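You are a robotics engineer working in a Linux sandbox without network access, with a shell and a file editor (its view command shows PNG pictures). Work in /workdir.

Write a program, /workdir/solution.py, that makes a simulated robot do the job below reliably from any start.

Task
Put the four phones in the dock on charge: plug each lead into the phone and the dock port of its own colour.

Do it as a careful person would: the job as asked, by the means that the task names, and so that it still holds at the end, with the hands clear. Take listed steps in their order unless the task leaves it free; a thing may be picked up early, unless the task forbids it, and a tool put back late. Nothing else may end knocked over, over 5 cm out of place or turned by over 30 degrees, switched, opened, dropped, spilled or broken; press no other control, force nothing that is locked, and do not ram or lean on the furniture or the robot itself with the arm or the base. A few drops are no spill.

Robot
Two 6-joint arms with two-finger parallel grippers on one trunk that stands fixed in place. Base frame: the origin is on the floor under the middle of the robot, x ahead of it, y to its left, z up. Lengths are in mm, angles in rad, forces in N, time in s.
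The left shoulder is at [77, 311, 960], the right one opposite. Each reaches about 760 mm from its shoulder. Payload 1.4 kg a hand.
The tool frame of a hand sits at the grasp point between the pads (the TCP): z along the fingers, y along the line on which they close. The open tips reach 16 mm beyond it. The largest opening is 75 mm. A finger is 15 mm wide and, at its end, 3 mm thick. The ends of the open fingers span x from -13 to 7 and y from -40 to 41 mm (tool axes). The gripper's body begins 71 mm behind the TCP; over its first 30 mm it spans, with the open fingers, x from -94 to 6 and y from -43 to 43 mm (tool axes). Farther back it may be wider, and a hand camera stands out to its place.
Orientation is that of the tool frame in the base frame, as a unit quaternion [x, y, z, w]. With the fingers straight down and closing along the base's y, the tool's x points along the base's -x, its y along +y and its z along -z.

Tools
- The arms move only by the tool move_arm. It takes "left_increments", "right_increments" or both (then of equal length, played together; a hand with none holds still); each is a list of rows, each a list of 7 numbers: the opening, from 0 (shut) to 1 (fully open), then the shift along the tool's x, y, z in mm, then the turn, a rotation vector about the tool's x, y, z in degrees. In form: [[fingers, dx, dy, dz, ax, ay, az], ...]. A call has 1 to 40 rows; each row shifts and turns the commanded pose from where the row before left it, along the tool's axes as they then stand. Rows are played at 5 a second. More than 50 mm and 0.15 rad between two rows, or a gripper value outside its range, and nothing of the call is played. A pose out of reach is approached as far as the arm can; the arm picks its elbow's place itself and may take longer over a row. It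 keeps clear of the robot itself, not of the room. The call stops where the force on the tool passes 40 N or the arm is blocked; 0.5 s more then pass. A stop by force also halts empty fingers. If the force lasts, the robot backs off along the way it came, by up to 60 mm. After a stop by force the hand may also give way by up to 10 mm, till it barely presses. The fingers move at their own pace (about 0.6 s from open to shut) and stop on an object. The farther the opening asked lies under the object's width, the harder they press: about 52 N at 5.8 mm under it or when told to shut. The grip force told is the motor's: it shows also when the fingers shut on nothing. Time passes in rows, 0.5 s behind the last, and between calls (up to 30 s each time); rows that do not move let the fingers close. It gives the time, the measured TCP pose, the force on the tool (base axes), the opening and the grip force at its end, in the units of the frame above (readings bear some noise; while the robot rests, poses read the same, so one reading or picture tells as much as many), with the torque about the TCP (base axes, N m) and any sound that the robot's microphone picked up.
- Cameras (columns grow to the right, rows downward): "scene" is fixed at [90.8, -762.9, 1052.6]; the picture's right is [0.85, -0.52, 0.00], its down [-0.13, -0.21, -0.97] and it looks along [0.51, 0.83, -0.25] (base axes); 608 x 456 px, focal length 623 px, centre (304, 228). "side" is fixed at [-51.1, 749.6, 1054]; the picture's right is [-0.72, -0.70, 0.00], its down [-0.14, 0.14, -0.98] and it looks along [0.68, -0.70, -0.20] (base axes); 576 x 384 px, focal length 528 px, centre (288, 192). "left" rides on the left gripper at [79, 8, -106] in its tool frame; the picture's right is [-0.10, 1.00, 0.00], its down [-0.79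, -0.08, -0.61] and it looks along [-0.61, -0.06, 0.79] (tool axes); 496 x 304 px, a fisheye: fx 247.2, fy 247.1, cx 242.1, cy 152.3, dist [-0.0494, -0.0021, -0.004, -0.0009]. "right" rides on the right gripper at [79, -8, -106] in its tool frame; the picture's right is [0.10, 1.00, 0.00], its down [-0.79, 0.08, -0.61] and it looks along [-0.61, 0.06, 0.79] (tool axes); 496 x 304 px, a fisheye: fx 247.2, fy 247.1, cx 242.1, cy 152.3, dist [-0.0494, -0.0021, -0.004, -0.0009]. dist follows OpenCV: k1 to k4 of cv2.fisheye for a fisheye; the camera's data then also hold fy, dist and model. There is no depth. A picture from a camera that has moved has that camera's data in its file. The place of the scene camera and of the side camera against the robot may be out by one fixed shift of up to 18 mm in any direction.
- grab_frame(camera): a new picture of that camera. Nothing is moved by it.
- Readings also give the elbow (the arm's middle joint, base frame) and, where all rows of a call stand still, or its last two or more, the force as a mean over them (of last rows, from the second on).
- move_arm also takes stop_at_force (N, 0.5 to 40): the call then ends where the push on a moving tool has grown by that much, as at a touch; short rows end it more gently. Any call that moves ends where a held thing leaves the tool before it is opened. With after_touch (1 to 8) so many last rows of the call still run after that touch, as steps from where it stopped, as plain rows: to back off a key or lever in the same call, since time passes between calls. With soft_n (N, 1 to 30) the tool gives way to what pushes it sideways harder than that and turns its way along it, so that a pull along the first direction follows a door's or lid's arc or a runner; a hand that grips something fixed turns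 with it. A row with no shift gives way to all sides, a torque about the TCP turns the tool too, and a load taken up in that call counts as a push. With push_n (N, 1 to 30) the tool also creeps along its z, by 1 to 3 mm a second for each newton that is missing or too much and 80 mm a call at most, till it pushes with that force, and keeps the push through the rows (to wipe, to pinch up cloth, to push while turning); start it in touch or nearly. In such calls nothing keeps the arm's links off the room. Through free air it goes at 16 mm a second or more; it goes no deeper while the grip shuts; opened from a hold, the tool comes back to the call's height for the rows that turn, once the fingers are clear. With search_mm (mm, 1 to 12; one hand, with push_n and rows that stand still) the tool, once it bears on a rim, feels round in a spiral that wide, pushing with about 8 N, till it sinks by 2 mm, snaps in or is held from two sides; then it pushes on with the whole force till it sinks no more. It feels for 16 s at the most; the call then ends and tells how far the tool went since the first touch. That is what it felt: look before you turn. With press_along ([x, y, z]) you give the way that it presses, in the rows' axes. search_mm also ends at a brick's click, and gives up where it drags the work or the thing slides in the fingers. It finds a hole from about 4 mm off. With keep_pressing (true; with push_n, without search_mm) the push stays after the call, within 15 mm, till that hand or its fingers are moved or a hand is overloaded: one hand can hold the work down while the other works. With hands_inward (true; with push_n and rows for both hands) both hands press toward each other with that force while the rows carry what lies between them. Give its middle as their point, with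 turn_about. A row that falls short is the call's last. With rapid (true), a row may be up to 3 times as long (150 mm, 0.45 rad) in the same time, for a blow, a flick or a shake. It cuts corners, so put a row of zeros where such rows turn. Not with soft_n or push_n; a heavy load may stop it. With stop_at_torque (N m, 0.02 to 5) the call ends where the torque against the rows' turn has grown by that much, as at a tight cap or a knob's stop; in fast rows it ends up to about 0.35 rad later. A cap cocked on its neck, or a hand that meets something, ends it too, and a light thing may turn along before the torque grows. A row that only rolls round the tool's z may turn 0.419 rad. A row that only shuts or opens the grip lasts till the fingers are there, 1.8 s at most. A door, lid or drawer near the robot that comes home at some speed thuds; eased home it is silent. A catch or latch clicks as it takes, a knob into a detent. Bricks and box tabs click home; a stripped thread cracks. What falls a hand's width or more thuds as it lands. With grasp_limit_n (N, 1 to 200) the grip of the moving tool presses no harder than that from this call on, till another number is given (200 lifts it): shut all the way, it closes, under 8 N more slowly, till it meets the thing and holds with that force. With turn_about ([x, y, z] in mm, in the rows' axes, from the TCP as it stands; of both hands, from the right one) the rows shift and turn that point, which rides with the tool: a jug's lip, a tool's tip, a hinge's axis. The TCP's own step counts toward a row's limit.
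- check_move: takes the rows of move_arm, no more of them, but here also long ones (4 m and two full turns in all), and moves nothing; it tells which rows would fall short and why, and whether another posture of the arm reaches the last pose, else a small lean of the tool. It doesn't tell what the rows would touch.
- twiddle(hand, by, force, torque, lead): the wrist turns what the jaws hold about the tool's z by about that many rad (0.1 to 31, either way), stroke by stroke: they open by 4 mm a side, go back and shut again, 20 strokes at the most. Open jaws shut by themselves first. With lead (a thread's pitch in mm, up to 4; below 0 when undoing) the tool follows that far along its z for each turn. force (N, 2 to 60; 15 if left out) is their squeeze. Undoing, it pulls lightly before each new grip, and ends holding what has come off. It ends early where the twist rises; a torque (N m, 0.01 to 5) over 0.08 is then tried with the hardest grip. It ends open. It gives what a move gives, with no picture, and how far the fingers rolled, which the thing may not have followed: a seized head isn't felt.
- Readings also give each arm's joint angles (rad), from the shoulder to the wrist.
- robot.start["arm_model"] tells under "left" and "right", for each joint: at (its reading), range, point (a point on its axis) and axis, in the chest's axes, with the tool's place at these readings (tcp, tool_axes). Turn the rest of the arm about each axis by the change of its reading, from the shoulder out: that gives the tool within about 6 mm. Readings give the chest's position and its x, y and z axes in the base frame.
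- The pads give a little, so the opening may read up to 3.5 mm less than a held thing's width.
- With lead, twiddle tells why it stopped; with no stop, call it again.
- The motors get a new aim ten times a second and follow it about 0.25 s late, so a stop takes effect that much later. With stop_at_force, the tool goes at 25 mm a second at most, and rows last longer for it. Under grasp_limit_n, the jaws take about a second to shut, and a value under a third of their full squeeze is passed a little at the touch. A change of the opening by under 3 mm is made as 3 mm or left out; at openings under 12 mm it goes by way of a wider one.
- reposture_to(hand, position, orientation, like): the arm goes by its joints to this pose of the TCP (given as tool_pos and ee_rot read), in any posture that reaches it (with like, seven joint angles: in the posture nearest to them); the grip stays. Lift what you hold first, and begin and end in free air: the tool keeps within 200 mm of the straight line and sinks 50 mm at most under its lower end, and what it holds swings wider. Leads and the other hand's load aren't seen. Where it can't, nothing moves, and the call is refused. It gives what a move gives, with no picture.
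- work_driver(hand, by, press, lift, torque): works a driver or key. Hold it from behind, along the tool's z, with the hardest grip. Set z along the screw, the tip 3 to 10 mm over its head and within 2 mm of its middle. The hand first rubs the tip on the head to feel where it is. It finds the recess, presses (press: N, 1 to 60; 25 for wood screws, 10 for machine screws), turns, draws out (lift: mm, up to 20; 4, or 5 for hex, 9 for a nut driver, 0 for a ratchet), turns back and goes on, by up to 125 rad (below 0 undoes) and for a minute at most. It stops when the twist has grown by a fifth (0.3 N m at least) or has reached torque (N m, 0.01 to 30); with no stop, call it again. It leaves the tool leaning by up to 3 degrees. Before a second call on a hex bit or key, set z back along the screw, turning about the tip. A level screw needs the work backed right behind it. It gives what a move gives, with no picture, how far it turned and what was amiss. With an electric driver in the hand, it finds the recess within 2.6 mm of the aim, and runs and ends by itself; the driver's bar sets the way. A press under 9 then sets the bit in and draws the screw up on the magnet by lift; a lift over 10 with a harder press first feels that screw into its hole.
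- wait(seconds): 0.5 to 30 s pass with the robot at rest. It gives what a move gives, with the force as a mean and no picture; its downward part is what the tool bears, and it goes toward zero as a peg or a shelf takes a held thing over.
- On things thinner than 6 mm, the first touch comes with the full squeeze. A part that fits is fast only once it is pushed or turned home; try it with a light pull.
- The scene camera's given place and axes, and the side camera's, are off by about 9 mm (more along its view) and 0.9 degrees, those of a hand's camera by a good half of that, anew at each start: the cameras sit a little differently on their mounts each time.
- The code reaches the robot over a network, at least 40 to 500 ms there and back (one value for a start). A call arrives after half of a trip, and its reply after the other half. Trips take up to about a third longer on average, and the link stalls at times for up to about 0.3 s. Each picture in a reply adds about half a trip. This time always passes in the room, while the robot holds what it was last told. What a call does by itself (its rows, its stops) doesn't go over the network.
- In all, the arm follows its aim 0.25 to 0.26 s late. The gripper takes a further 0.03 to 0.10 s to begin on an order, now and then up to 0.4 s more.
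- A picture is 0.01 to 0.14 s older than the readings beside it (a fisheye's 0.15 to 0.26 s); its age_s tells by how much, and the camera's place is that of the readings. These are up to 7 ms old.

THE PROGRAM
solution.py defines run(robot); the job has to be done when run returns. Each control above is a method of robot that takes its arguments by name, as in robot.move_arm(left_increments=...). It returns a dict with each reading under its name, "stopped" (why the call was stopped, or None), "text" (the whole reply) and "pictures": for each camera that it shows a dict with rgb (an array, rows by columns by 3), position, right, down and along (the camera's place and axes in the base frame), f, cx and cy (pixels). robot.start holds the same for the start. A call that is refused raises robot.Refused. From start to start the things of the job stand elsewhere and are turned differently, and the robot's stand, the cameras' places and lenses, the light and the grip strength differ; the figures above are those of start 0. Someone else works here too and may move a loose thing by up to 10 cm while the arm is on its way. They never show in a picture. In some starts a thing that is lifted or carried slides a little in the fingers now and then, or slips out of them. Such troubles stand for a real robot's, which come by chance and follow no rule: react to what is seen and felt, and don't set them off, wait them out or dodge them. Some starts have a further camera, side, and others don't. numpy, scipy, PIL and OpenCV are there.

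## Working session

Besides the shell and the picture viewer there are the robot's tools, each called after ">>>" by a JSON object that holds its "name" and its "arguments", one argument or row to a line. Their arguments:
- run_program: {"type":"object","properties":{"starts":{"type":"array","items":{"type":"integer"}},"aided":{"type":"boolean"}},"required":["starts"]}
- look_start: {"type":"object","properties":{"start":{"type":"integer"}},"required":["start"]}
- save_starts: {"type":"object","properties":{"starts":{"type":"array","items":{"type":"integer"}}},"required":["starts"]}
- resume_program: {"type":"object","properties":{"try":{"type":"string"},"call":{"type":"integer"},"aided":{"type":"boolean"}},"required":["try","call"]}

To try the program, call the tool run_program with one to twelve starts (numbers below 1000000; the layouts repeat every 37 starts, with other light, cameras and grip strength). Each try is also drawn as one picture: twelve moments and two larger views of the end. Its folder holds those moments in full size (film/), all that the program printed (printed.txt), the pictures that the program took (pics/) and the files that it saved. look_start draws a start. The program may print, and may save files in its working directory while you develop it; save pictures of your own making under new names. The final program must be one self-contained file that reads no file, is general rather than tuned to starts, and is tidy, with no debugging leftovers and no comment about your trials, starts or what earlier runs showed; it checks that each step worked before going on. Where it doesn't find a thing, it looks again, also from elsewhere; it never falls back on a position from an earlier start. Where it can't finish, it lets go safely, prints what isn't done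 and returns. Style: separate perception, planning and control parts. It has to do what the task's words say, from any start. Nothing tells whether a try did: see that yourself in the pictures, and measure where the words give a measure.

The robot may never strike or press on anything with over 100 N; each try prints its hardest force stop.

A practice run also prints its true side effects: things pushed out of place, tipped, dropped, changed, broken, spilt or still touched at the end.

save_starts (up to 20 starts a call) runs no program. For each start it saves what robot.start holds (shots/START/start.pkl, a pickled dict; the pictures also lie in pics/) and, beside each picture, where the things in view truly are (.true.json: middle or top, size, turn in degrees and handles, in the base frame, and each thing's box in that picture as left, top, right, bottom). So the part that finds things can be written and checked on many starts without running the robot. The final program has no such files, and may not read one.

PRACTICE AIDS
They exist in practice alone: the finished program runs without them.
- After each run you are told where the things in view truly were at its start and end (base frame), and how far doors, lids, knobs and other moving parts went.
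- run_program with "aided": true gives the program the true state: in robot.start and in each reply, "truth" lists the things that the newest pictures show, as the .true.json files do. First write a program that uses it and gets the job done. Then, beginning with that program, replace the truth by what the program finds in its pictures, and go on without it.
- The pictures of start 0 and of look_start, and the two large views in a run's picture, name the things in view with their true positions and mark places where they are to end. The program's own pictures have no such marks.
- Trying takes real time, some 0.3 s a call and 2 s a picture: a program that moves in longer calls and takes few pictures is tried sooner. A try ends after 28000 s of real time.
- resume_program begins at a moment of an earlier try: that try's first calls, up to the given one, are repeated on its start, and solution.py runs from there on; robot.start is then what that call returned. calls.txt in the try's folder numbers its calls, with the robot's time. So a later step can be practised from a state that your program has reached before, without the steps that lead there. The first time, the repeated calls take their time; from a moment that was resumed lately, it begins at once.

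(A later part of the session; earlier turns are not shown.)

```bash
cd /workdir; wc -l src/*; cat src/a_head.py; cat src/c_model.py
```

```text
   156 src/a_head.py
   503 src/b_perception.py
   142 src/c_model.py
   384 src/d_planning.py
   535 src/e_control.py
   336 src/f_job.py
  2056 total
"""Put the four phones in the dock on charge.

Each lead goes with its wide plug into the dock port of its colour and with its slim plug
into the phone of its colour. All fine work is guided by the hand cameras.

Lengths are in mm, forces in N and turns in degrees (joint angles in rad). Unless said
otherwise, poses are in the dock frame: its origin lies on the bench under the middle of the
dock's front, x points into the dock, y to the left and z up.
"""
import contextlib
import copy
import functools
import itertools
import re
from collections import namedtuple

import cv2
import numpy as np
from scipy.ndimage import gaussian_filter1d, maximum_filter
from scipy.optimize import least_squares
from scipy.spatial.transform import Rotation

# ======================================================================================
# Shapes of the things and of the hand
# ======================================================================================

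# The body of a plug and the length of its metal tip.
PlugShape = namedtuple("PlugShape", "name length width height tip")
WIDE = PlugShape("wide", 26.0, 16.0, 9.0, 9.0)
SLIM = PlugShape("slim", 23.0, 13.0, 8.0, 7.0)
PLUG_ROUNDING = 1.0
# A lead lies in a U: at these distances behind a plug its cord bulges out by so much.
CORD_BULGE = (60, 120, 145), (0, 6, 3)

COLOURS = ("yellow", "purple", "green", "orange")
BENCH_HEIGHT = 720.0
DOCK_DEPTH, DOCK_HALF_WIDTH, DOCK_TOP = 144.0, 185.0, 58.0
# Lowest and highest corners of the dock's body and of the phones on it.
DOCK_BOXES = [((0, -DOCK_HALF_WIDTH, 0), (DOCK_DEPTH, DOCK_HALF_WIDTH, 44)), ((0, -170, 0), (DOCK_DEPTH, 170, DOCK_TOP))]
RAILS_Y, RAIL_TOP = (164.0, 82.0, 0.0, -82.0, -164.0), 54.0
DOCK_PORTS_Y, DOCK_PORT_Z = (164.0, 82.0, -82.0, -164.0), 22.0
PHONE_PORTS_Y, PHONE_PORT_Z = (123.0, 41.0, -41.0, -123.0), 51.0

FULL_OPENING = 75.0
# The corner of the fingertips on the camera's side, in the tool frame. A "hand pose" has its
# origin there and the tool's axes.
TIP_CORNER = np.array([7.0, 0.0, 16.0])
# Sections of a finger in the hand frame: z, x of its far edge, thickness.
FINGER_SECTIONS = np.array([[0, -11, 3], [-16, -23, 6], [-36, -42, 17], [-56, -67, 29], [-74, -101, 38]], float)

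X_AXIS, Y_AXIS, Z_AXIS = np.eye(3)


class Trouble(Exception):
    """A step did not work out."""


# ======================================================================================
# Geometry
# ======================================================================================

def frame(rotation=None, origin=(0.0, 0.0, 0.0)):
    pose = np.eye(4)
    if rotation is not None:
        pose[:3, :3] = rotation
    pose[:3, 3] = origin
    return pose


def invert(pose):
    return frame(pose[:3, :3].T, -pose[:3, :3].T @ pose[:3, 3])


def carry(pose, points):
    return np.asarray(points, float) @ pose[:3, :3].T + pose[:3, 3]


def twist(vector):
    """The pose of a shift and a rotation vector."""
    return frame(cv2.Rodrigues(np.radians(np.asarray(vector[3:], float)))[0], vector[:3])


def untwist(pose):
    return np.r_[pose[:3, 3], Rotation.from_matrix(pose[:3, :3]).as_rotvec(degrees=True)]


def level(x, y, z, yaw=0.0):
    return twist([x, y, z, 0, 0, yaw])


def shifted(pose, by):
    return frame(pose[:3, :3], pose[:3, 3] + by)


def apart(pose, other):
    return float(np.linalg.norm(pose[:3, 3] - other[:3, 3]))


def moved(before, after, point):
    """How a point of a thing has shifted from one pose of the thing to another, along its former axes."""
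    return carry(invert(before) @ after, point) - point


def heading(pose):
    """The yaw of a plug or of a hand, read from its y axis."""
    return float(np.degrees(np.arctan2(-pose[0, 1], pose[1, 1])))


def bearing(start, end):
    """The yaw of the way from one point to another."""
    return float(np.degrees(np.arctan2(end[1] - start[1], end[0] - start[0])))


def at_height(pose, height):
    return shifted(pose, (0, 0, height - pose[2, 3]))


def flat(pose, height=0.0):
    """A level pose with the place and the heading of this one."""
    return level(*pose[:2, 3], height, heading(pose))


def hand_at(site, tilt, roll=0.0):
    """Fingers down at a level site, leaning back by tilt so that the camera looks along its x."""
    return site @ twist([0, 0, 0, roll, 0, 0]) @ twist([0, 0, 0, 0, 180 - tilt, 0])


def hand_pose(point, yaw, tilt):
    return hand_at(level(*point, yaw), tilt)


def unit(vectors):
    return vectors / (np.linalg.norm(vectors, axis=-1, keepdims=True) + 1e-9)


def rotation_of(columns):
    u, _, vt = np.linalg.svd(np.array(columns, float).T)
    return u @ vt


def in_sight(points, eye, boxes):
    """Which points can be seen from eye past the boxes."""
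    seen = np.ones(points.shape[:-1], bool)
    for low, high in boxes:
        near, far = ((np.asarray(corner) + margin - eye) / (points - eye + 1e-9) for corner, margin in ((low, -2), (high, 2)))
        seen &= np.minimum(near, far).max(axis=-1) > np.minimum(1, np.maximum(near, far).min(axis=-1))
    return seen


def port_pose(slot, shape):
    """The pose of a plug that is home in its port."""
    if shape is WIDE:
        return level(0, DOCK_PORTS_Y[slot], DOCK_PORT_Z)
    return level(0, PHONE_PORTS_Y[slot], PHONE_PORT_Z)


# ======================================================================================
# Models of an arm and of the dock
# ======================================================================================

class Chain:
    """An arm's kinematics as its motors read them: joint angles to hand pose in the base frame."""

    JOINTS = [0, 1, 3, 4, 5, 6]
    STIFFNESS = np.array([280.0, 300.0, 300.0, 15.0, 11.0, 10.0]) * 1000  # N mm / rad

    def __init__(self, start, side):
        model = start["arm_model"][side]
        chest = np.array(start["chest position"])
        self.rest = np.array(model["at"])[self.JOINTS]
        self.limits = np.array(model["range"])[self.JOINTS]
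        self.points = np.array(model["point"])[self.JOINTS] + chest
        self.axes = unit(np.array(model["axis"])[self.JOINTS])
        self.hand = frame(rotation_of(model["tool_axes"]), model["tcp"] + chest) @ frame(origin=TIP_CORNER)

    def forward(self, angles):
        """The hand pose and its Jacobian."""
        pose, points, axes = np.eye(4), [], []
        for point, axis, angle in zip(self.points, self.axes, angles - self.rest):
            points.append(carry(pose, point))
            axes.append(pose[:3, :3] @ axis)
            turn = cv2.Rodrigues(axis * angle)[0]
            pose = pose @ frame(turn, point - turn @ point)
        pose = pose @ self.hand
        return pose, np.c_[np.cross(axes, pose[:3, 3] - points), axes].T

    def inverse(self, target, angles, offsets=0.0):
        """The joint angles for a hand pose, found from angles near them, and by how much they miss it."""
        lever = np.repeat([1.0, 200.0], 3)
        for _ in range(30):
            pose, jacobian = self.forward(angles + offsets)
            turn = cv2.Rodrigues(target[:3, :3] @ pose[:3, :3].T)[0].ravel()
            miss = np.r_[target[:3, 3] - pose[:3, 3], turn] * lever
            if np.linalg.norm(miss) < 0.003:
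                break
            jacobian *= lever[:, None]
            step = np.linalg.solve(jacobian.T @ jacobian + 4 * np.eye(6), jacobian.T @ miss)
            angles = np.clip(angles + step * min(1.0, 0.4 / np.abs(step).max()), *self.limits.T)
        return angles, np.linalg.norm(miss)


class Calibration:
    """Where the hand truly is against the dock, given the joint readings: a Kalman filter.

    Its state is the dock's place and yaw in the base frame, the offsets of the joints, the
    offset of the hand, and a passing offset of the hand that fades as the arm moves on.
    """

    DOCK, JOINTS, HAND, PASSING = slice(0, 4), slice(4, 10), slice(10, 16), slice(16, 22)
    PASSING_SPREAD = np.repeat([1.5, 0.6], 3)

    def __init__(self, chain, dock):
        self.chain = chain
        self.state = np.r_[dock[:3, 3], heading(dock), np.zeros(18)]
        spread = np.r_[30, 30, 10, 8, 1.5, 1.5, 1.5, 4, 4, 4, 3, 3, 3, 1, 1, 1, self.PASSING_SPREAD]
        self.covariance = np.diag(spread ** 2.0)

    @property
    def dock(self):
        return level(*self.state[self.DOCK])

    def hand(self, angles, state=None):
        state = self.state if state is None else state
        arm = self.chain.forward(angles + np.radians(state[self.JOINTS]))[0]
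        return invert(level(*state[self.DOCK])) @ arm @ twist(state[self.HAND] + state[self.PASSING])

    def angles(self, hand, near):
        """The readings at which the hand has this pose, and by how much they miss it."""
        target = self.dock @ hand @ invert(twist(self.state[self.HAND] + self.state[self.PASSING]))
        return self.chain.inverse(target, near, np.radians(self.state[self.JOINTS]))

    def slopes(self, angles):
        back = invert(self.hand(angles))
        return np.stack([untwist(back @ self.hand(angles, self.state + 0.01 * step)) / 0.01
                         for step in np.eye(len(self.state))], axis=1)

    def doubt(self, angles):
        """The covariance of the hand's pose, in its own axes."""
        slopes = self.slopes(angles)
        return slopes @ self.covariance @ slopes.T

    def travel(self, distance):
        fading = np.ones(len(self.state))
        fading[self.PASSING] = np.exp(-distance / 200)
        self.state *= fading
        self.covariance *= np.outer(fading, fading)
        self.covariance[self.PASSING, self.PASSING] += np.diag((1 - fading[self.PASSING] ** 2) * self.PASSING_SPREAD ** 2)

    def loosen(self, play):
        """Allow for the hand to have given way by about this much, unseen by the motors."""
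        self.covariance[self.PASSING, self.PASSING] += np.diag(np.repeat([play, play / 3], 3) ** 2)

    def loosen_dock(self, play):
        """Allow for the dock to have slid by about this much."""
        self.covariance[self.DOCK, self.DOCK] += np.diag([play, play, 0, play / 3]) ** 2

    def absorb(self, angles, hand, information):
        """Take in a measured pose of the hand, with the information in it (in the hand's axes)."""
        before = self.state.copy()
        for _ in range(2):
            slopes = self.slopes(angles)
            surprise = untwist(invert(self.hand(angles)) @ hand) + slopes @ (self.state - before)
            shared = self.covariance @ slopes.T
            gain = shared @ np.linalg.solve(np.eye(6) + information @ slopes @ shared, information)
            self.state = before + gain @ surprise
        self.covariance -= gain @ shared.T
        self.covariance = (self.covariance + self.covariance.T) / 2


class Dock:
    """What both arms know of the dock: its slots' colours, the ports that may hold a plug, and
    those whose plug has been pressed home."""

    def __init__(self):
        self.paints = None
        self.occupied, self.latched = set(), set()
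        self.snaps, self.popped = 0, False

    def hear(self, reply):
        """A plug snaps when it goes home and pops when it is pulled out."""
        words = re.findall("[a-z]+", reply["text"])
        self.snaps += "snap" in words
        if "pop" in words:
            self.latched.clear()
            self.popped = True

    def plug_boxes(self, cord=10, but=None):
        """The room that the plugged plugs take, with so much of their cords."""
        boxes = []
        for slot, shape in self.occupied - {but}:
            port, half = port_pose(slot, shape)[:3, 3], np.array([0, shape.width, shape.height]) / 2
            boxes.append((port - half - (shape.length + cord) * X_AXIS, port + half))
        return boxes

    def boxes(self):
        return DOCK_BOXES + self.plug_boxes()
```

```bash
cd /workdir; cat src/d_planning.py
```

```text
# ======================================================================================
# Planning
# ======================================================================================

TRAVEL_HEIGHT = 105.0
HOVER_HEIGHT = 28.0
SHOVE_HEIGHT, SLIDE_HEIGHT = 3.0, 12.0
DRAG_HEIGHTS = (22.0, 42.0, 72.0)
# The cord of a lifted plug hangs down this far behind its front. To lay it down, that point is so far short of the port and so high.
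HANGING_ARM = 68.0
LAYING_CURVE = ((250, 320), (250, 295), (190, 260), (125, 205), (75, 130))
CORD_WIDTH, CORD_OPENING = 4.0, 16.0
# The fingers must lean back far enough to clear the dock's front when the plug is home.
GRIP_TILTS = {WIDE: (30, 26, 23), SLIM: (30, 24, 18, 12)}
# Other leans fit into tighter places, but serve only to shift the plug.
SHIFT_TILTS, SHIFT_ROLLS = (18, 30, 6, -8, 40), (0, 9, -9, 17, -17)
# The bench's edge runs straight across before the robot; things are set down no farther than this before the dock's middle.
BENCH_MARGIN = 78.0

# A way to go on with a lying plug: take it to plug it in, or move it by its body, by a pinch on its
# cord or by a hook in the cord's bend. It holds the hand's pose on the bench, its opening and, for a move, the poses after that.
PLUG_IN, SHIFT, PULL, HOOK = "plug in", "shift", "pull", "hook"
Grip = namedtuple("Grip", "kind plug hand opening way", defaults=(None,))


def route(start, end):
    """Hand poses that lead up, across and down from one pose to another."""
    if np.linalg.norm(start[:2, 3] - end[:2, 3]) < 30:
        return [end]
    return [at_height(pose, TRAVEL_HEIGHT) for pose in (start, end) if pose[2, 3] < TRAVEL_HEIGHT - 5] + [end]


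@functools.lru_cache(maxsize=None)
def hand_hull(opening):
    """Points on the outside of the fingers and of the camera, in the hand frame."""
    points = [(72, 0, -122) + 26 * unit(np.array(way, float)) for way in itertools.product((-1, 0, 1), repeat=3)]
    for depth in np.arange(0, 75, 3.0):
        far, thick = (np.interp(depth, -FINGER_SECTIONS[:, 0], FINGER_SECTIONS[:, k]) for k in (1, 2))
        points += [(share * far, side * (opening / 2 + out * thick), -depth) for side in (1, -1)
                   for share, out in ((0, 0), (0, 0.5), (0, 1), (0.25, 1), (0.5, 1), (0.75, 0.5), (1, 0), (0.5, 0))]
    return np.array(points)


def plug_hull(shape, pose):
    """Points on the outside of a plug."""
    body = itertools.product((-shape.length, 0), (shape.width / 2, -shape.width / 2), (shape.height / 2, -shape.height / 2))
    tip = itertools.product((shape.tip,), (shape.width / 3, -shape.width / 3), (2, -2))
    return carry(pose, [*body, *tip])


def loaded_hull(shape, held, opening):
    """Points on the outside of the hand and of the plug in it."""
    return np.vstack([hand_hull(opening), plug_hull(shape, held)])


def sweep(hands, points):
    """Where points of the hand get to on a way through these poses."""
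    moves = [(start, untwist(invert(start) @ end)) for start, end in zip(hands, hands[1:])]
    return np.vstack([carry(start @ twist(share * move), points) for start, move in moves for share in np.linspace(0, 1, 20)])


def clearance(points, boxes):
    """The least distance of points from boxes and from the room under them."""
    gaps = [np.maximum(0, np.maximum(np.r_[low[:2], -np.inf] - points, points - high)) for low, high in boxes]
    return min((np.linalg.norm(gap, axis=-1).min() for gap in gaps), default=np.inf)


def is_crowded(bench, paint, site, width, opening):
    """Whether other cord lies where the fingers come down and close on a thing of this width."""
    zone = np.array([[x, side * y, 0] for x in range(-3, 13, 2) for y in np.arange(width / 2, opening / 2 + 4) for side in (1, -1)])
    shown = bench.at(carry(site, zone))
    shown[np.abs(zone[:, 1]) < width / 2 + 5, paint] = 0
    return (shown * (shown > 0.2)).sum(axis=1).mean() > 0.03


def grip_site(pose, shape):
    """Where the fingertips' corner takes a plug: low, just ahead of its rear."""
    return flat(pose @ level(4 - shape.length, 0, 0), pose[2, 3] - shape.height / 2)


def holding(shape, tilt):
    """The pose of a plug in a hand that took it as planned."""
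    return invert(hand_at(grip_site(np.eye(4), shape), tilt))


def before_port(port, shape, gap):
    """The pose of a plug whose tip is this far from its port."""
    return shifted(port, (-shape.tip - gap, 0, 0))


def port_approach(shape, port, tilt, gap):
    """The pose of a hand that holds a plug as planned, this far before its port."""
    return before_port(port, shape, gap) @ invert(holding(shape, tilt))


def serves(arm, shape, port):
    """Whether an arm reaches far enough to push a plug home."""
    return arm.spans(shifted(port @ invert(holding(shape, GRIP_TILTS[shape][0])), 5 * X_AXIS))


def plan_room(arms):
    """How far the dock has to go back for the hands to fit between it and the robot; arms are given by slot."""
    fitting = {}
    for distance in (0, 10, 20, 30):
        hands = [(arm, port_approach(WIDE, port_pose(slot, WIDE), GRIP_TILTS[WIDE][0], gap - distance))
                 for slot, arm in enumerate(arms) for gap in (5, 16)]
        fitting[distance] = sum(arm.can_reach(*route(arm.hand, hand)) for arm, hand in hands)
        if fitting[distance] == len(hands):
            break
    return max(fitting, key=fitting.get)


def plan_grip(arm, plug, port, fussy):
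    """A grip on a lying plug that serves to plug it into its port, or None."""
    site = flat(grip_site(plug.pose, plug.shape))
    openings = [opening for opening in (plug.shape.width + 14, plug.shape.width + 9)
                if not (fussy and is_crowded(plug.bench, plug.paint, site, plug.shape.width, opening))]
    for gap, tilt in itertools.product((10, 4), GRIP_TILTS[plug.shape]):
        hand = hand_at(site, tilt)
        fitting = [opening for opening in openings if clearance(carry(hand, hand_hull(opening)), arm.dock.boxes()) > 2.5]
        if fitting and arm.spans(port @ invert(holding(plug.shape, tilt))) \
                and arm.can_reach(*route(arm.hand, hand), *route(hand, port_approach(plug.shape, port, tilt, gap))):
            return Grip(PLUG_IN, plug, hand, fitting[0])
    return None


def follow_plug(arm, grip, plug):
    """The same grip on its plug as that is seen now; None if the plug is far from where the grip was planned."""
    if plug is None or apart(plug.pose, grip.plug.pose) > 10 or abs(heading(invert(plug.pose) @ grip.plug.pose)) > 15:
        return None
    hand = flat(plug.pose) @ invert(flat(grip.plug.pose)) @ grip.hand
    if clearance(carry(hand, hand_hull(grip.opening)), arm.dock.boxes()) < 1 or not arm.can_reach(hand):
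        return None
    return grip._replace(plug=plug, hand=hand)


def tight_hands(arm, plug, sites, width, opening, fussy):
    """A few hand poses on the bench, at these sites, that keep clear of the dock; the roomy and plain ones first."""
    hull, options = hand_hull(opening), []
    for index, site in enumerate(sites):
        if fussy and is_crowded(plug.bench, plug.paint, site, width, opening):
            continue
        for tilt, roll in itertools.product(SHIFT_TILTS, SHIFT_ROLLS):
            hand = hand_at(site, tilt, roll)
            hand = shifted(hand, -carry(hand, hull)[:, 2].min() * Z_AXIS)
            room = clearance(carry(hand, hull), arm.dock.boxes())
            if room > 2.5:
                options.append((index / len(sites) + abs(roll) / 9 + (tilt > 30) - min(room, 6.5) / 2, hand))
    hands = (hand for _, hand in sorted(options, key=lambda option: option[0]) if arm.spans(shifted(hand, 10 * X_AXIS)))
    return itertools.islice((hand for hand in itertools.islice(hands, 25) if arm.can_reach(*route(arm.hand, hand))), 3)


def retaking(shape, spot):
    return spot @ invert(holding(shape, GRIP_TILTS[shape][1]))


def is_over_bench(arm, hand):
    return (arm.calibration.dock[:3, :3] @ hand[:3, 3])[0] > -BENCH_MARGIN


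def is_easy(arm, shape, spot):
    """Whether a plug that lies here can be taken for plugging in with room and reach to spare."""
    hand = retaking(shape, spot)
    return is_over_bench(arm, hand) and clearance(carry(hand, hand_hull(shape.width + 9)), arm.dock.boxes()) > 8 \
        and arm.spans(shifted(hand, 25 * X_AXIS))


def low_way(arm, hand, end, hull, heights):
    """Hand poses that lead past the dock to an end pose, at the first of these heights that serves; or None."""
    boxes = arm.dock.boxes()
    margin = min(2, clearance(carry(hand, hull), boxes) - 0.5)
    step = end[:3, 3] - hand[:3, 3]
    for height, turns in itertools.product(heights, ([], [shifted(hand, min(0, step[0]) * X_AXIS)], [shifted(hand, step * Y_AXIS)])):
        way = [at_height(pose, end[2, 3] + height) for pose in (hand, *turns, end)] + [end]
        if clearance(sweep([hand] + way, hull), boxes) > margin:
            return way if arm.can_reach(*way) else None
    return None


def way_to_spot(arm, taker, shape, hand, end, spot, hull, heights):
    """A low way to an end pose; None unless the plug is then easy for the taker to take at its spot."""
    way = is_over_bench(arm, end) and is_easy(taker, shape, spot) and low_way(arm, hand, end, hull, heights)
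    return way if way and (taker is not arm or arm.can_reach(*way, shifted(retaking(shape, spot), -8 * X_AXIS))) else None


def free_steps(plug, others, fussy):
    """Shifts along the bench, the shortest first, that take a plug neither across nor onto its
    lead's other end and, if fussy, not onto other leads."""
    zone = carry(plug.pose, [[x, y, 0] for x in range(-30, 10, 3) for y in range(-18, 19, 3)])
    strands = np.array([carry(other.pose, -x * X_AXIS) for other in others for x in range(-10, 130, 5)]).reshape(-1, 1, 3)
    steps = [np.array([x, y, 0.0]) for x in range(-195, 31, 15) for y in range(-90, 91, 15) if np.hypot(x, y) > 20]
    for step in sorted(steps, key=np.linalg.norm):
        covered = np.vstack([zone + step, middle_of(plug) + np.outer(np.linspace(0, 1, 40), step)])
        if np.all(np.linalg.norm((strands - covered)[..., :2], axis=-1) > 4) \
                and not (fussy and np.delete(plug.bench.at(zone + step), plug.paint, axis=1).sum(axis=1).mean() > 0.02):
            yield step


def plan_shift(arm, taker, plug, others, fussy):
    """A grip on a plug's body, from either end, and a way to a spot where it is easier to take; or None.

    A plug that lies too near the dock is shoved away from it so low that the fingers push its neighbours aside.
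    """
    shape, opening = plug.shape, plug.shape.width + 9
    lying = flat(plug.pose, shape.height / 2)
    sites = [flat(lying @ level(x, 0, 0, turn)) for x, turn in ((4 - shape.length, 0), (-12, 0), (-4, 180), (12 - shape.length, 180))]
    shoves = [] if is_easy(arm, shape, lying) else [(x, y * np.sign(lying[1, 3]), 0) for x in (0, -20, -40) for y in range(10, 36, 5)]
    steps = [(step, SHOVE_HEIGHT) for step in shoves] + [(step, SLIDE_HEIGHT) for step in free_steps(plug, others, fussy)]
    for hand in tight_hands(arm, plug, sites, shape.width, opening, fussy):
        held = invert(hand) @ lying
        for limit, (step, height) in itertools.product((55, 25), steps):
            spot = level(*lying[:3, 3] + step, np.clip(heading(lying), -limit, limit))
            way = way_to_spot(arm, taker, shape, hand, spot @ invert(held), spot, loaded_hull(shape, held, opening), [height])
            if way:
                return Grip(SHIFT, plug, hand, opening, way)
    return None


def plan_draw(arm, taker, plug, others, fussy, kind):
    """A pinch on a plug's cord or a hook in its bend, and a way that draws the plug to where it is easier to take; or None."""
    lying = flat(plug.pose, plug.shape.height / 2)
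    cord = plug.bench.follow_cord(plug.paint, plug.pose, plug.shape)
    if kind == PULL:
        sites = [site for site in cord[2:18:2] if abs(heading(invert(lying) @ site)) < 40]
        width, opening, height, slack = CORD_WIDTH, CORD_OPENING, SLIDE_HEIGHT, 20
    else:
        sites, width, opening, height, slack = hook_sites(arm, lying, cord), 0, 0, 0, 35
    steps = [step for step in free_steps(plug, others, fussy) if unit(step) @ lying[:3, 0] < -0.65]
    for hand in tight_hands(arm, plug, sites, width, opening, fussy):
        for step in steps:
            end = shifted(hand, step + slack * unit(step))
            way = way_to_spot(arm, taker, plug.shape, hand, end, shifted(lying, step), hand_hull(opening), [height])
            if way:
                return Grip(kind, plug, hand, opening, way)
    return None


def hook_sites(arm, lying, cord):
    """Sites just inside the bend of the cord that leads from a lying plug; none if it does not turn back."""
    points = carry(invert(lying), [site[:3, 3] for site in cord])
    bend = points[points[:, 0] < points[:, 0].min() + 6]
    if points[-1, 0] < bend[:, 0].max() + 10:
        return []
    inside = carry(lying, bend.mean(axis=0) + 14 * X_AXIS)
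    return [level(*inside[:2], 0, yaw) for yaw in (heading(lying), bearing(arm.shoulder, inside))]


def plan_lift(arm, plug):
    """A pinch on the bend of a lead, and a way that lifts all of it off the bench and lays it down farther out; or None."""
    ahead = flat(plug.pose)[:3, 0]
    bend = min(plug.bench.follow_cord(plug.paint, plug.pose, plug.shape), key=lambda site: site[:3, 3] @ ahead)
    for hand in tight_hands(arm, plug, [bend, bend @ level(0, 0, 0, 180)], CORD_WIDTH, CORD_OPENING, False):
        rise = [shifted(hand, along * ahead + height * Z_AXIS) for along, height in ((0, 0), (15, 60), (65, 140), (125, 200))]
        for back, out in ((40, 120), (0, 120), (0, 90)):
            step = (-back, arm.sign * out, 0) @ arm.calibration.dock[:3, :3]
            way = rise[1:] + [shifted(pose, step) for pose in reversed(rise)]
            if (not back or is_over_bench(arm, way[-1])) and arm.can_reach(*route(arm.hand, hand), *way):
                return Grip(PULL, plug, hand, CORD_OPENING, way)
    return None


def run_under_dock(plugs):
    """How far under the dock's side the cords behind these lying plugs run, at the most, and at which x.

    The cords are taken both as they show and as they usually lie, since the dock hides what it stands on.
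    """
    strands = [site[:3, 3] for plug in plugs for site in plug.bench.follow_cord(plug.paint, plug.pose, plug.shape)]
    strands += [carry(plug.pose, (-length, side * np.interp(length, *CORD_BULGE), 0))
                for plug in plugs for length in range(26, 146, 4) for side in (1, -1)]
    return max(((DOCK_HALF_WIDTH - abs(y), x) for x, y, _ in strands if 0 < x < DOCK_DEPTH), default=(-np.inf, 0))


def plan_comb(arm, slot, shape):
    """Hand poses that run shut fingers along the cord of a plugged plug, so that the lead's
    other end comes out beside the dock; or None."""
    port_y = port_pose(slot, shape)[1, 3]
    side = np.sign(port_y)
    boxes = DOCK_BOXES + arm.dock.plug_boxes(cord=4) + arm.dock.plug_boxes(cord=45, but=(slot, shape))
    for x, tilt in itertools.product((-46, -52, -58, -64), (30, 23)):
        way = [hand_pose(point, 0, tilt) for point in
               ((x, port_y - side * 30, 0), (x, side * (DOCK_HALF_WIDTH + 35), 0), (20, port_y + side * 300, 0))]
        if clearance(sweep(way, hand_hull(0)), boxes) > 3 and arm.can_reach(*route(arm.hand, way[0]), *way[1:]):
            return way
    return None


def plan_rest(arm, shape, held, port):
    """Hand poses that lay the held plug down where it is easy to take again: aside of its port, so that
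    its cord lies slack, or else close by."""
    hand, hull, side = arm.hand, loaded_hull(shape, held, shape.width + 10), np.sign(port[1, 3])
    steps = sorted(itertools.product((0, -15, -30), side * np.arange(-45, 241, 15)), key=np.linalg.norm)
    spots = [shifted(at_height(hand @ held, shape.height / 2), (x, y, 0)) for x, y in steps]
    if hand[0, 3] < 20 and abs(hand[1, 3]) < DOCK_HALF_WIDTH + 60:
        spots[:0] = [level(x, port[1, 3] + side * y, shape.height / 2, side * np.sign(y) * yaw)
                     for y in (90, 120, 150, -90) for x in (-50, -38, -20, 0) for yaw in (55, 70)]
    ways = (way_to_spot(arm, arm, shape, hand, at_height(spot @ invert(held), 0), spot, hull,
                        (max(hand[2, 3], SLIDE_HEIGHT), DRAG_HEIGHTS[-1])) for spot in spots)
    return next(filter(None, ways), [at_height(hand, SLIDE_HEIGHT), at_height(hand, 0)])


def port_views(sign, port_y):
    """Hand poses from which the camera looks steeply down on a plugged plug."""
    return [hand_pose((x, port_y + sign * y, z), 0, tilt) for x, y, z, tilt in ((-10, 0, 115, -15), (-10, 30, 115, -5), (-20, -20, 130, -15))]


def survey_poses(port_y, tethered):
    """Hand poses from which to look for a lead, the likeliest first."""
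    sign = np.sign(port_y)
    front = [(-20, port_y + sign * 30, 140, -15), (-20, sign * 240, 140, -15), (-70, port_y - sign * 40, 170, -15)]
    side = [(35, sign * 280, 150, 0), (110, sign * 235, 150, 10), (110, sign * 340, 150, 10), (0, sign * 400, 170, -10),
            (190, sign * 190, 150, 20), (190, sign * 300, 170, 20), (110, sign * 440, 170, 10)]
    near = [(-100, sign * 300, 150, 0), (-120, port_y, 150, 0), (-90, sign * 430, 170, 0)]
    views = front + side + near[:2] if tethered else side[:3] + front[:2] + near[:1] + side[3:] + near[1:]
    return [hand_pose((x, y, z), 0, tilt) for x, y, z, tilt in views]


def drag_way(pose, goal, sign, height, yaw, swing):
    """Poses of a plug, low over the bench, from where it lay around the dock's corner to a goal.

    Swinging wide of the corner keeps the lead's other plug clear of it.
    """
    way = [at_height(pose, height)]
    lane = sign * (DOCK_HALF_WIDTH + 65)
    x, y = pose[:2, 3]
    if x > -5:
        way += [level(min(x, max(x - 30, DOCK_DEPTH + 40)), sign * max(sign * y, sign * lane), height, yaw),
                level(goal[0, 3] - swing, lane, height, yaw / 2), level(goal[0, 3] - swing, goal[1, 3], height)]
    return way + [at_height(goal, height), goal]


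def hanging_way(arm, plug, held, port):
    """Poses of a held plug that lift its whole lead off the bench and lay it down straight along
    the dock's front, towards a port; or None."""
    side = np.sign(port[1, 3])
    slant = min(15, bearing((abs(port[1, 3]), 0), (DOCK_HALF_WIDTH, 20)))
    lane = level(-40, port[1, 3], 0, -side * (90 + slant))
    way = [at_height(plug, LAYING_CURVE[-1][1])]
    for short, height in LAYING_CURVE:
        # High up, the wrist has to turn less and to lean back.
        poses = (frame(origin=carry(lane, (-short, 0, height))) @ twist([0, 0, 0, 0, -lean, 0])
                 @ level(0, 0, 0, heading(lane) + side * turn) @ level(HANGING_ARM, 0, 0)
                 for turn, lean in sorted(itertools.product(range(0, 46, 5), repeat=2), key=sum))
        way.append(next((pose for pose in poses if arm.spans(shifted(pose @ invert(held), 15 * Z_AXIS))), None))
    return way if all(pose is not None for pose in way) else None


def plan_carry(arm, shape, held, port, tethered):
    """Hand poses that bring the held plug near its port, to where the plain front of the dock is
    behind it as the camera sees it.

    A lead that is still loose hangs from the hand, or else is dragged low. A tethered plug goes high over the other leads.
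    """
    hull, plug, side = loaded_hull(shape, held, shape.width), arm.hand @ held, np.sign(port[1, 3])
    asides = ([(0, side * y, 0) for y in (41, -41)] if shape is WIDE else [(0, 0, -18)]) + [(0, 0, 55)]
    yaws, swings = (np.clip(heading(plug), -30, 30), 0), (30, 15, 0) if plug[0, 3] > -5 else (0,)
    stops = {(aside, gap): shifted(before_port(port, shape, gap), aside) for aside in asides for gap in (14, 9, 5)}
    laying, heights = (None, DRAG_HEIGHTS[::-1]) if tethered else (hanging_way(arm, plug, held, port), DRAG_HEIGHTS)
    hanging_ways = (laying + [level(*stop[:2, 3], max(stop[2, 3], DRAG_HEIGHTS[-1]), -side * 30), stop] for stop in stops.values() if laying)
    drag_ways = (drag_way(plug, stops[aside, gap], side, height, yaw, swing)
                 for aside, height, gap, yaw, swing in itertools.product(asides, heights, (14, 9, 5), yaws, swings))
    for poses in itertools.chain(hanging_ways, drag_ways):
        way = [pose @ invert(held) for pose in poses]
        onward = way + [before_port(port, shape, 5) @ invert(held)]
        if clearance(sweep(onward, hull), arm.dock.boxes()) > 2 and clearance(sweep(way, hull), arm.dock.plug_boxes(cord=45)) > 7 \
                and arm.can_reach(*onward):
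            return way
    raise Trouble("there is no way to the port")


def can_plug_in(arm, shape, held, port):
    """Whether the hand can bring a plug home as it holds it."""
    way = [before_port(port, shape, 5) @ invert(held), port @ invert(held)]
    return clearance(carry(way[1], hand_hull(shape.width)), DOCK_BOXES) > 0 and arm.can_reach(*way)


def hold_poses(arm, port_y):
    """Hand poses that press a rail of the dock down without being in the other hand's way."""
    poses = []
    for y in sorted((y for y in RAILS_Y if arm.sign * (y - port_y) > 120), key=lambda y: abs(abs(y - port_y) - 170)):
        yaw = bearing(arm.shoulder, (70, y))
        poses += [hand_pose((x, y, RAIL_TOP), turn, tilt) for x, turn, tilt in ((70, 0, 10), (70, yaw, 22), (50, yaw, 35), (40, yaw, 45))]
    return poses
```

```bash
cd /workdir; cat src/f_job.py
```

```text
# ======================================================================================
# The job
# ======================================================================================

# The inner leads go first, so that no plug is carried past the plugs of another lead.
SLOT_ORDER = (1, 0, 2, 3)
ROUNDS, TRIES_A_ROUND = 3, 10
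# How far the dock is moved: back from the robot, off a cord under its side, off one under its rear corner, and in all.
BACK_PUSH, SIDE_PUSH, CORNER_CARRY, DOCK_LEEWAY = 25.0, 22.0, 28.0, 40.0
# How far a plug may seem to stand out; more is allowed once it has been pressed home, as phones have some play.
HOME_TOLERANCE, LATCHED_TOLERANCE = 1.5, 3.2


def persist(step, *arguments):
    """Do a step that the job cannot do without, beginning anew a few times if it goes wrong."""
    for _ in range(3):
        with contextlib.suppress(Trouble):
            return step(*arguments)
    return step(*arguments)


class Job:
    """Each arm plugs in the leads on its side while the other holds the dock."""

    def __init__(self, robot):
        self.dock = Dock()
        self.left, self.right = Arm(robot, "left", self.dock), Arm(robot, "right", self.dock)
        self.left.partner, self.right.partner = self.right, self.left
        self.takers = {(slot, shape): self.own_arm(slot) for slot in range(4) for shape in (WIDE, SLIM)}
        self.plugged = set()
        self.tried, self.combs = [], 0

    def own_arm(self, slot):
        return self.left if DOCK_PORTS_Y[slot] > 0 else self.right

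    def loose(self, slot):
        return [shape for shape in (WIDE, SLIM) if (slot, shape) not in self.plugged]

    def find_dock(self):
        for arm in (self.left, self.right):
            locate_dock(arm)
            park(arm)

    def make_room(self, home):
        for _ in range(2):
            back, aside, _ = moved(home, self.left.calibration.dock, DOCK_DEPTH / 2 * X_AXIS)
            leeway = min(BACK_PUSH, np.sqrt(max(0, DOCK_LEEWAY ** 2 - aside ** 2))) - back
            distance = min(plan_room([self.own_arm(slot) for slot in range(4)]), leeway)
            if distance < 8:
                return
            with self.attempt():
                push_dock(self.left, hand_pose((-12, 0, 25), 0, 30), X_AXIS, distance)
                self.find_dock()

    def take_dock_off(self, slot):
        """Move the dock aside if it stands on the cord of a lead."""
        arm, sightings = self.own_arm(slot), []
        for pose in survey_poses(DOCK_PORTS_Y[slot], False)[:3]:
            arm.fly_near(pose)
            known = self.look_for_lead(arm, slot, sightings)
            if len(known) == 2:
                break
        depth, x = run_under_dock(known.values())
        if depth > 0 and x > DOCK_DEPTH / 2:
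            home = arm.calibration.dock
            for _ in range(3):
                distance = CORNER_CARRY + arm.sign * moved(home, arm.calibration.dock, (x, arm.sign * DOCK_HALF_WIDTH, 0))[1]
                if distance > 8:
                    with self.attempt():
                        lift_dock(arm, distance)
                        self.find_dock()
        elif depth > -4:
            push_dock(arm, hand_at(level(70, arm.sign * (DOCK_HALF_WIDTH + 3), 26), 10, -arm.sign * 25), -arm.sign * Y_AXIS, SIDE_PUSH)
            self.find_dock()

    def take_lead_off(self, upper, lower):
        """Lay a lead aside if it lies over the cord of another."""
        arm, sightings = self.own_arm(upper), []
        arm.fly_near(survey_poses(DOCK_PORTS_Y[upper], False)[0])
        plugs = self.look_for_lead(arm, upper, sightings).values()
        plug = next((plug for plug in plugs if plug.bench.lies_over(plug, self.dock.paints[lower])), None)
        if plug:
            arm.fly_near(hand_pose(plug.pose[:3, 3] + (-125, 0, 125), 0, 0))
            grip = plan_lift(arm, plug._replace(bench=BenchMap(arm.look(), arm.camera, self.dock.boxes(), plug.pose[:3, 3], 200)))
            if grip:
                arm.fly(shifted(grip.hand, HOVER_HEIGHT * Z_AXIS), grip.opening)
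                self.use(arm, upper, grip)

    def get_ready(self):
        """Find the dock, free the inner leads of what lies on them, and make room for the hands."""
        persist(self.right.fly_near, hand_pose((330, -400, 230), 0, 10))
        persist(self.find_dock)
        home = self.left.calibration.dock
        for inner, outer in ((1, 0), (2, 3)):
            with self.attempt():
                self.take_lead_off(outer, inner)
            with self.attempt():
                self.take_dock_off(inner)
            persist(park, self.own_arm(inner))
        self.make_room(home)
        # The phones slide forward when the dock is moved.
        if apart(home, self.left.calibration.dock) > 6:
            with self.attempt():
                seat_phones(self.left)
                seat_phones(self.right)
                self.find_dock()

    def share_out_ports(self):
        """A port that is out of its arm's reach goes to the other arm."""
        for (slot, shape), arm in self.takers.items():
            port = port_pose(slot, shape)
            if not serves(arm, shape, port) and serves(arm.partner, shape, port):
                self.takers[slot, shape] = arm.partner

    def look_for_lead(self, arm, slot, sightings, near=None):
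        """Look ahead, or at a plug near the hand, and bring the sightings of a lead's lying plugs up to date.

        Returns the likeliest of them by shape.
        """
        picture = arm.look()
        middle, radius = (near.pose[:3, 3], 110) if near else (arm.camera[:3, 3] + 140 * X_AXIS, 260)
        bench = BenchMap(picture, arm.camera, self.dock.boxes(), middle, radius)
        seen = find_plugs(picture, arm.camera, bench, self.dock.paints[slot], self.loose(slot))
        sightings[:] = merge_sightings(sightings, seen, bench)
        return {plug.shape: plug for plug in best_reading(sightings, lambda plug: plug.quality - 0.37 + 60 / plug.distance)}

    def grips(self, arm, slot, known, fussy):
        """The ways to go on with a lead's lying plugs, the best first; None for those that don't work.

        The plug next to the dock should go ahead: the other then trails without making a loop.
        A plug that is the other arm's to take is only brought within its reach.
        """
        plugs, movable = sorted(known.values(), key=lambda plug: abs(plug.pose[1, 3])), []
        for plug, uncrowded in itertools.product(plugs, (True, False) if fussy else (False,)):
            taker, port = self.takers[slot, plug.shape], port_pose(slot, plug.shape)
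            if taker is arm:
                yield plan_grip(arm, plug, port, uncrowded)
                if not arm.can_reach(*route(arm.hand, port_approach(plug.shape, port, GRIP_TILTS[plug.shape][-1], 4))):
                    continue
            elif is_easy(taker, plug.shape, flat(plug.pose, plug.shape.height / 2)):
                return
            movable.append((arm, taker, plug, [other for other in plugs if other is not plug], uncrowded))
            yield plan_shift(*movable[-1])
            yield plan_draw(*movable[-1], PULL)
        yield from (plan_draw(*move, HOOK) for move in movable)

    def is_worth_trying(self, grip):
        return grip is not None and sum(old.kind == grip.kind and coincide(old.plug, grip.plug) for old in self.tried) < 2

    def approach_lead(self, arm, slot, fussy):
        """Find a lead's loose plugs and hover over the best grip. Returns it, or None."""
        sightings, poses = [], survey_poses(DOCK_PORTS_Y[slot], len(self.loose(slot)) == 1)
        park(arm.partner)
        for pose in poses:
            arm.fly_near(pose)
            known = self.look_for_lead(arm, slot, sightings)
            for _ in range(5):
                if len(known) < len(self.loose(slot)) and pose is not poses[-1]:
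                    break
                grip = next(filter(self.is_worth_trying, self.grips(arm, slot, known, fussy)), None)
                if grip is None:
                    return None
                arm.fly(shifted(grip.hand, HOVER_HEIGHT * Z_AXIS), grip.opening)
                if grip.kind in (PLUG_IN, SHIFT):
                    known = self.look_for_lead(arm, slot, sightings, grip.plug)
                    grip = follow_plug(arm, grip, known.get(grip.plug.shape))
                if grip:
                    return grip
        return None

    def let_go_in_port(self, slot, shape):
        arm = self.takers[slot, shape]
        self.dock.occupied.add((slot, shape))
        arm.set_opening(shape.width + 8)
        park(arm.partner)
        arm.move(shifted(arm.hand, HOVER_HEIGHT * Z_AXIS), speed=60)

    def plug_in(self, slot, shape, held):
        arm, port, snaps = self.takers[slot, shape], port_pose(slot, shape), self.dock.snaps
        try:
            arm.move(*plan_carry(arm, shape, held, port, len(self.loose(slot)) == 1))
            check_hold(arm, shape)
            hold_dock(arm.partner, port[1, 3])
            insert(arm, shape, self.dock.paints[slot], held, port)
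        except Trouble:
            if arm.width > 2:
                put_down(arm, plan_rest(arm, shape, held, port))
            raise
        if self.dock.snaps > snaps:
            self.dock.latched.add((slot, shape))
        self.let_go_in_port(slot, shape)

    def push_home(self, slot, shape, out):
        """Push a plug home that stands out of its port by this much."""
        arm, port = self.takers[slot, shape], port_pose(slot, shape)
        hold_dock(arm.partner, port[1, 3])
        try:
            push_in(arm, shape, grasp_in_port(arm, shape, shifted(port, -out * X_AXIS)), port, STRAIGHT_PUSHES)
            self.dock.latched.add((slot, shape))
        finally:
            self.let_go_in_port(slot, shape)

    def stand_out(self, slot, shape):
        """Look how far a plug stands out of its port: 0 if it is home, None if it is not seen in the port."""
        arm, port = self.takers[slot, shape], port_pose(slot, shape)
        tolerance, views = (LATCHED_TOLERANCE, 1) if (slot, shape) in self.dock.latched else (HOME_TOLERANCE, 2)
        outs, sighted = [], False
        park(arm.partner)
        for pose in port_views(arm.sign, port[1, 3]):
            arm.fly_near(pose)
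            with contextlib.suppress(Trouble):
                picture, sighted = sight_dock(arm), True
                out = find_seated_plug(picture, invert(arm.sighting.pose), shape, self.dock.paints[slot], port)
                outs += [] if out is None else [out]
            if sum(out < tolerance for out in outs) >= views:
                return 0
        if not sighted:
            raise Trouble("the dock is not where it was")
        return max(np.median(outs), tolerance) if outs else None

    def verify(self, slot, shape):
        """See whether a plug is home, and push it home if it stands out."""
        out = self.stand_out(slot, shape)
        self.plugged.discard((slot, shape))
        if out:
            self.push_home(slot, shape, out)
            out = self.stand_out(slot, shape)
        if out is None:
            self.dock.occupied.discard((slot, shape))
        elif out == 0:
            self.plugged.add((slot, shape))

    def verify_all(self):
        self.dock.popped = False
        for slot, shape in sorted(self.plugged):
            with self.attempt():
                self.verify(slot, shape)

    def recover(self):
        """Bring both hands clear, and find the dock anew if it has moved."""
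        for arm in (self.left, self.right):
            park(arm)
        self.left.fly_near(hand_pose((-30, 100, 150), 0, 5))
        dock = self.left.calibration.dock
        self.left.look(2.0)
        sighted = self.left.sighting is not None
        park(self.left)
        if not sighted or apart(dock, self.left.calibration.dock) > 5:
            self.find_dock()

    @contextlib.contextmanager
    def attempt(self):
        """Tell of a step that goes wrong, and get ready to go on."""
        try:
            yield
        except Trouble as trouble:
            print(f"Setback: {trouble}.")
            persist(self.recover)

    def use(self, arm, slot, grip):
        """Do what a grip was planned for, from just above it."""
        self.tried.append(grip)
        if grip.kind == PLUG_IN:
            self.plug_in(slot, grip.plug.shape, pick_up(arm, grip))
            self.verify(slot, grip.plug.shape)
        elif grip.kind == HOOK:
            rake(arm, [grip.hand, *grip.way[1:-1]])
        else:
            (pick_up if grip.kind == SHIFT else pinch_cord)(arm, grip)
            put_down(arm, grip.way)

    def comb_out(self, slot):
        """Bring out the loose end of a lead whose other end is plugged in. Returns whether there was a way to."""
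        arm = self.own_arm(slot)
        way = next((plan_comb(arm, slot, shape) for shape in (WIDE, SLIM) if (slot, shape) in self.plugged), None)
        if way is None or self.combs >= 2:
            return False
        self.combs += 1
        park(arm.partner)
        arm.fly(shifted(way[0], HOVER_HEIGHT * Z_AXIS), 0)
        rake(arm, way)
        return True

    def advance(self, slot, fussy):
        """Plug in one end of a lead, or move it so that this can be done. Returns whether there was a way to."""
        for shape in self.loose(slot):
            if (slot, shape) in self.dock.occupied:
                self.verify(slot, shape)
                return True
        for arm in dict.fromkeys([self.own_arm(slot)] + [self.takers[slot, shape] for shape in self.loose(slot)]):
            grip = self.approach_lead(arm, slot, fussy)
            if grip:
                self.use(arm, slot, grip)
                return True
        return self.comb_out(slot)

    def connect(self, slot):
        """Plug in both ends of a lead, as far as that can be done now."""
        self.tried, self.combs, tries = [], 0, 0
        for _ in range(TRIES_A_ROUND):
            self.share_out_ports()
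            if self.dock.popped:
                self.verify_all()
            loose = len(self.loose(slot))
            with self.attempt():
                if not loose or not self.advance(slot, tries < 2):
                    return
            tries = tries + 1 if len(self.loose(slot)) == loose else 0

    def work(self):
        self.get_ready()
        for _ in range(ROUNDS):
            for slot in SLOT_ORDER:
                self.connect(slot)
            self.verify_all()
            if len(self.plugged) == 8:
                return

    def finish(self):
        """Take the hands clear and tell what is left undone."""
        for arm in (self.left, self.right):
            with contextlib.suppress(Trouble):
                persist(park, arm)
        for slot in range(4):
            lead = f"the {COLOURS[self.dock.paints[slot]]} lead" if self.dock.paints else f"lead {slot + 1}"
            for shape in self.loose(slot):
                print(f"Not done: the {shape.name} plug of {lead} is not in its port.")


def run(robot):
    job = Job(robot)
    try:
        job.work()
    except (Trouble, robot.Refused) as trouble:
        print(f"Giving up: {trouble}.")
    job.finish()
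```

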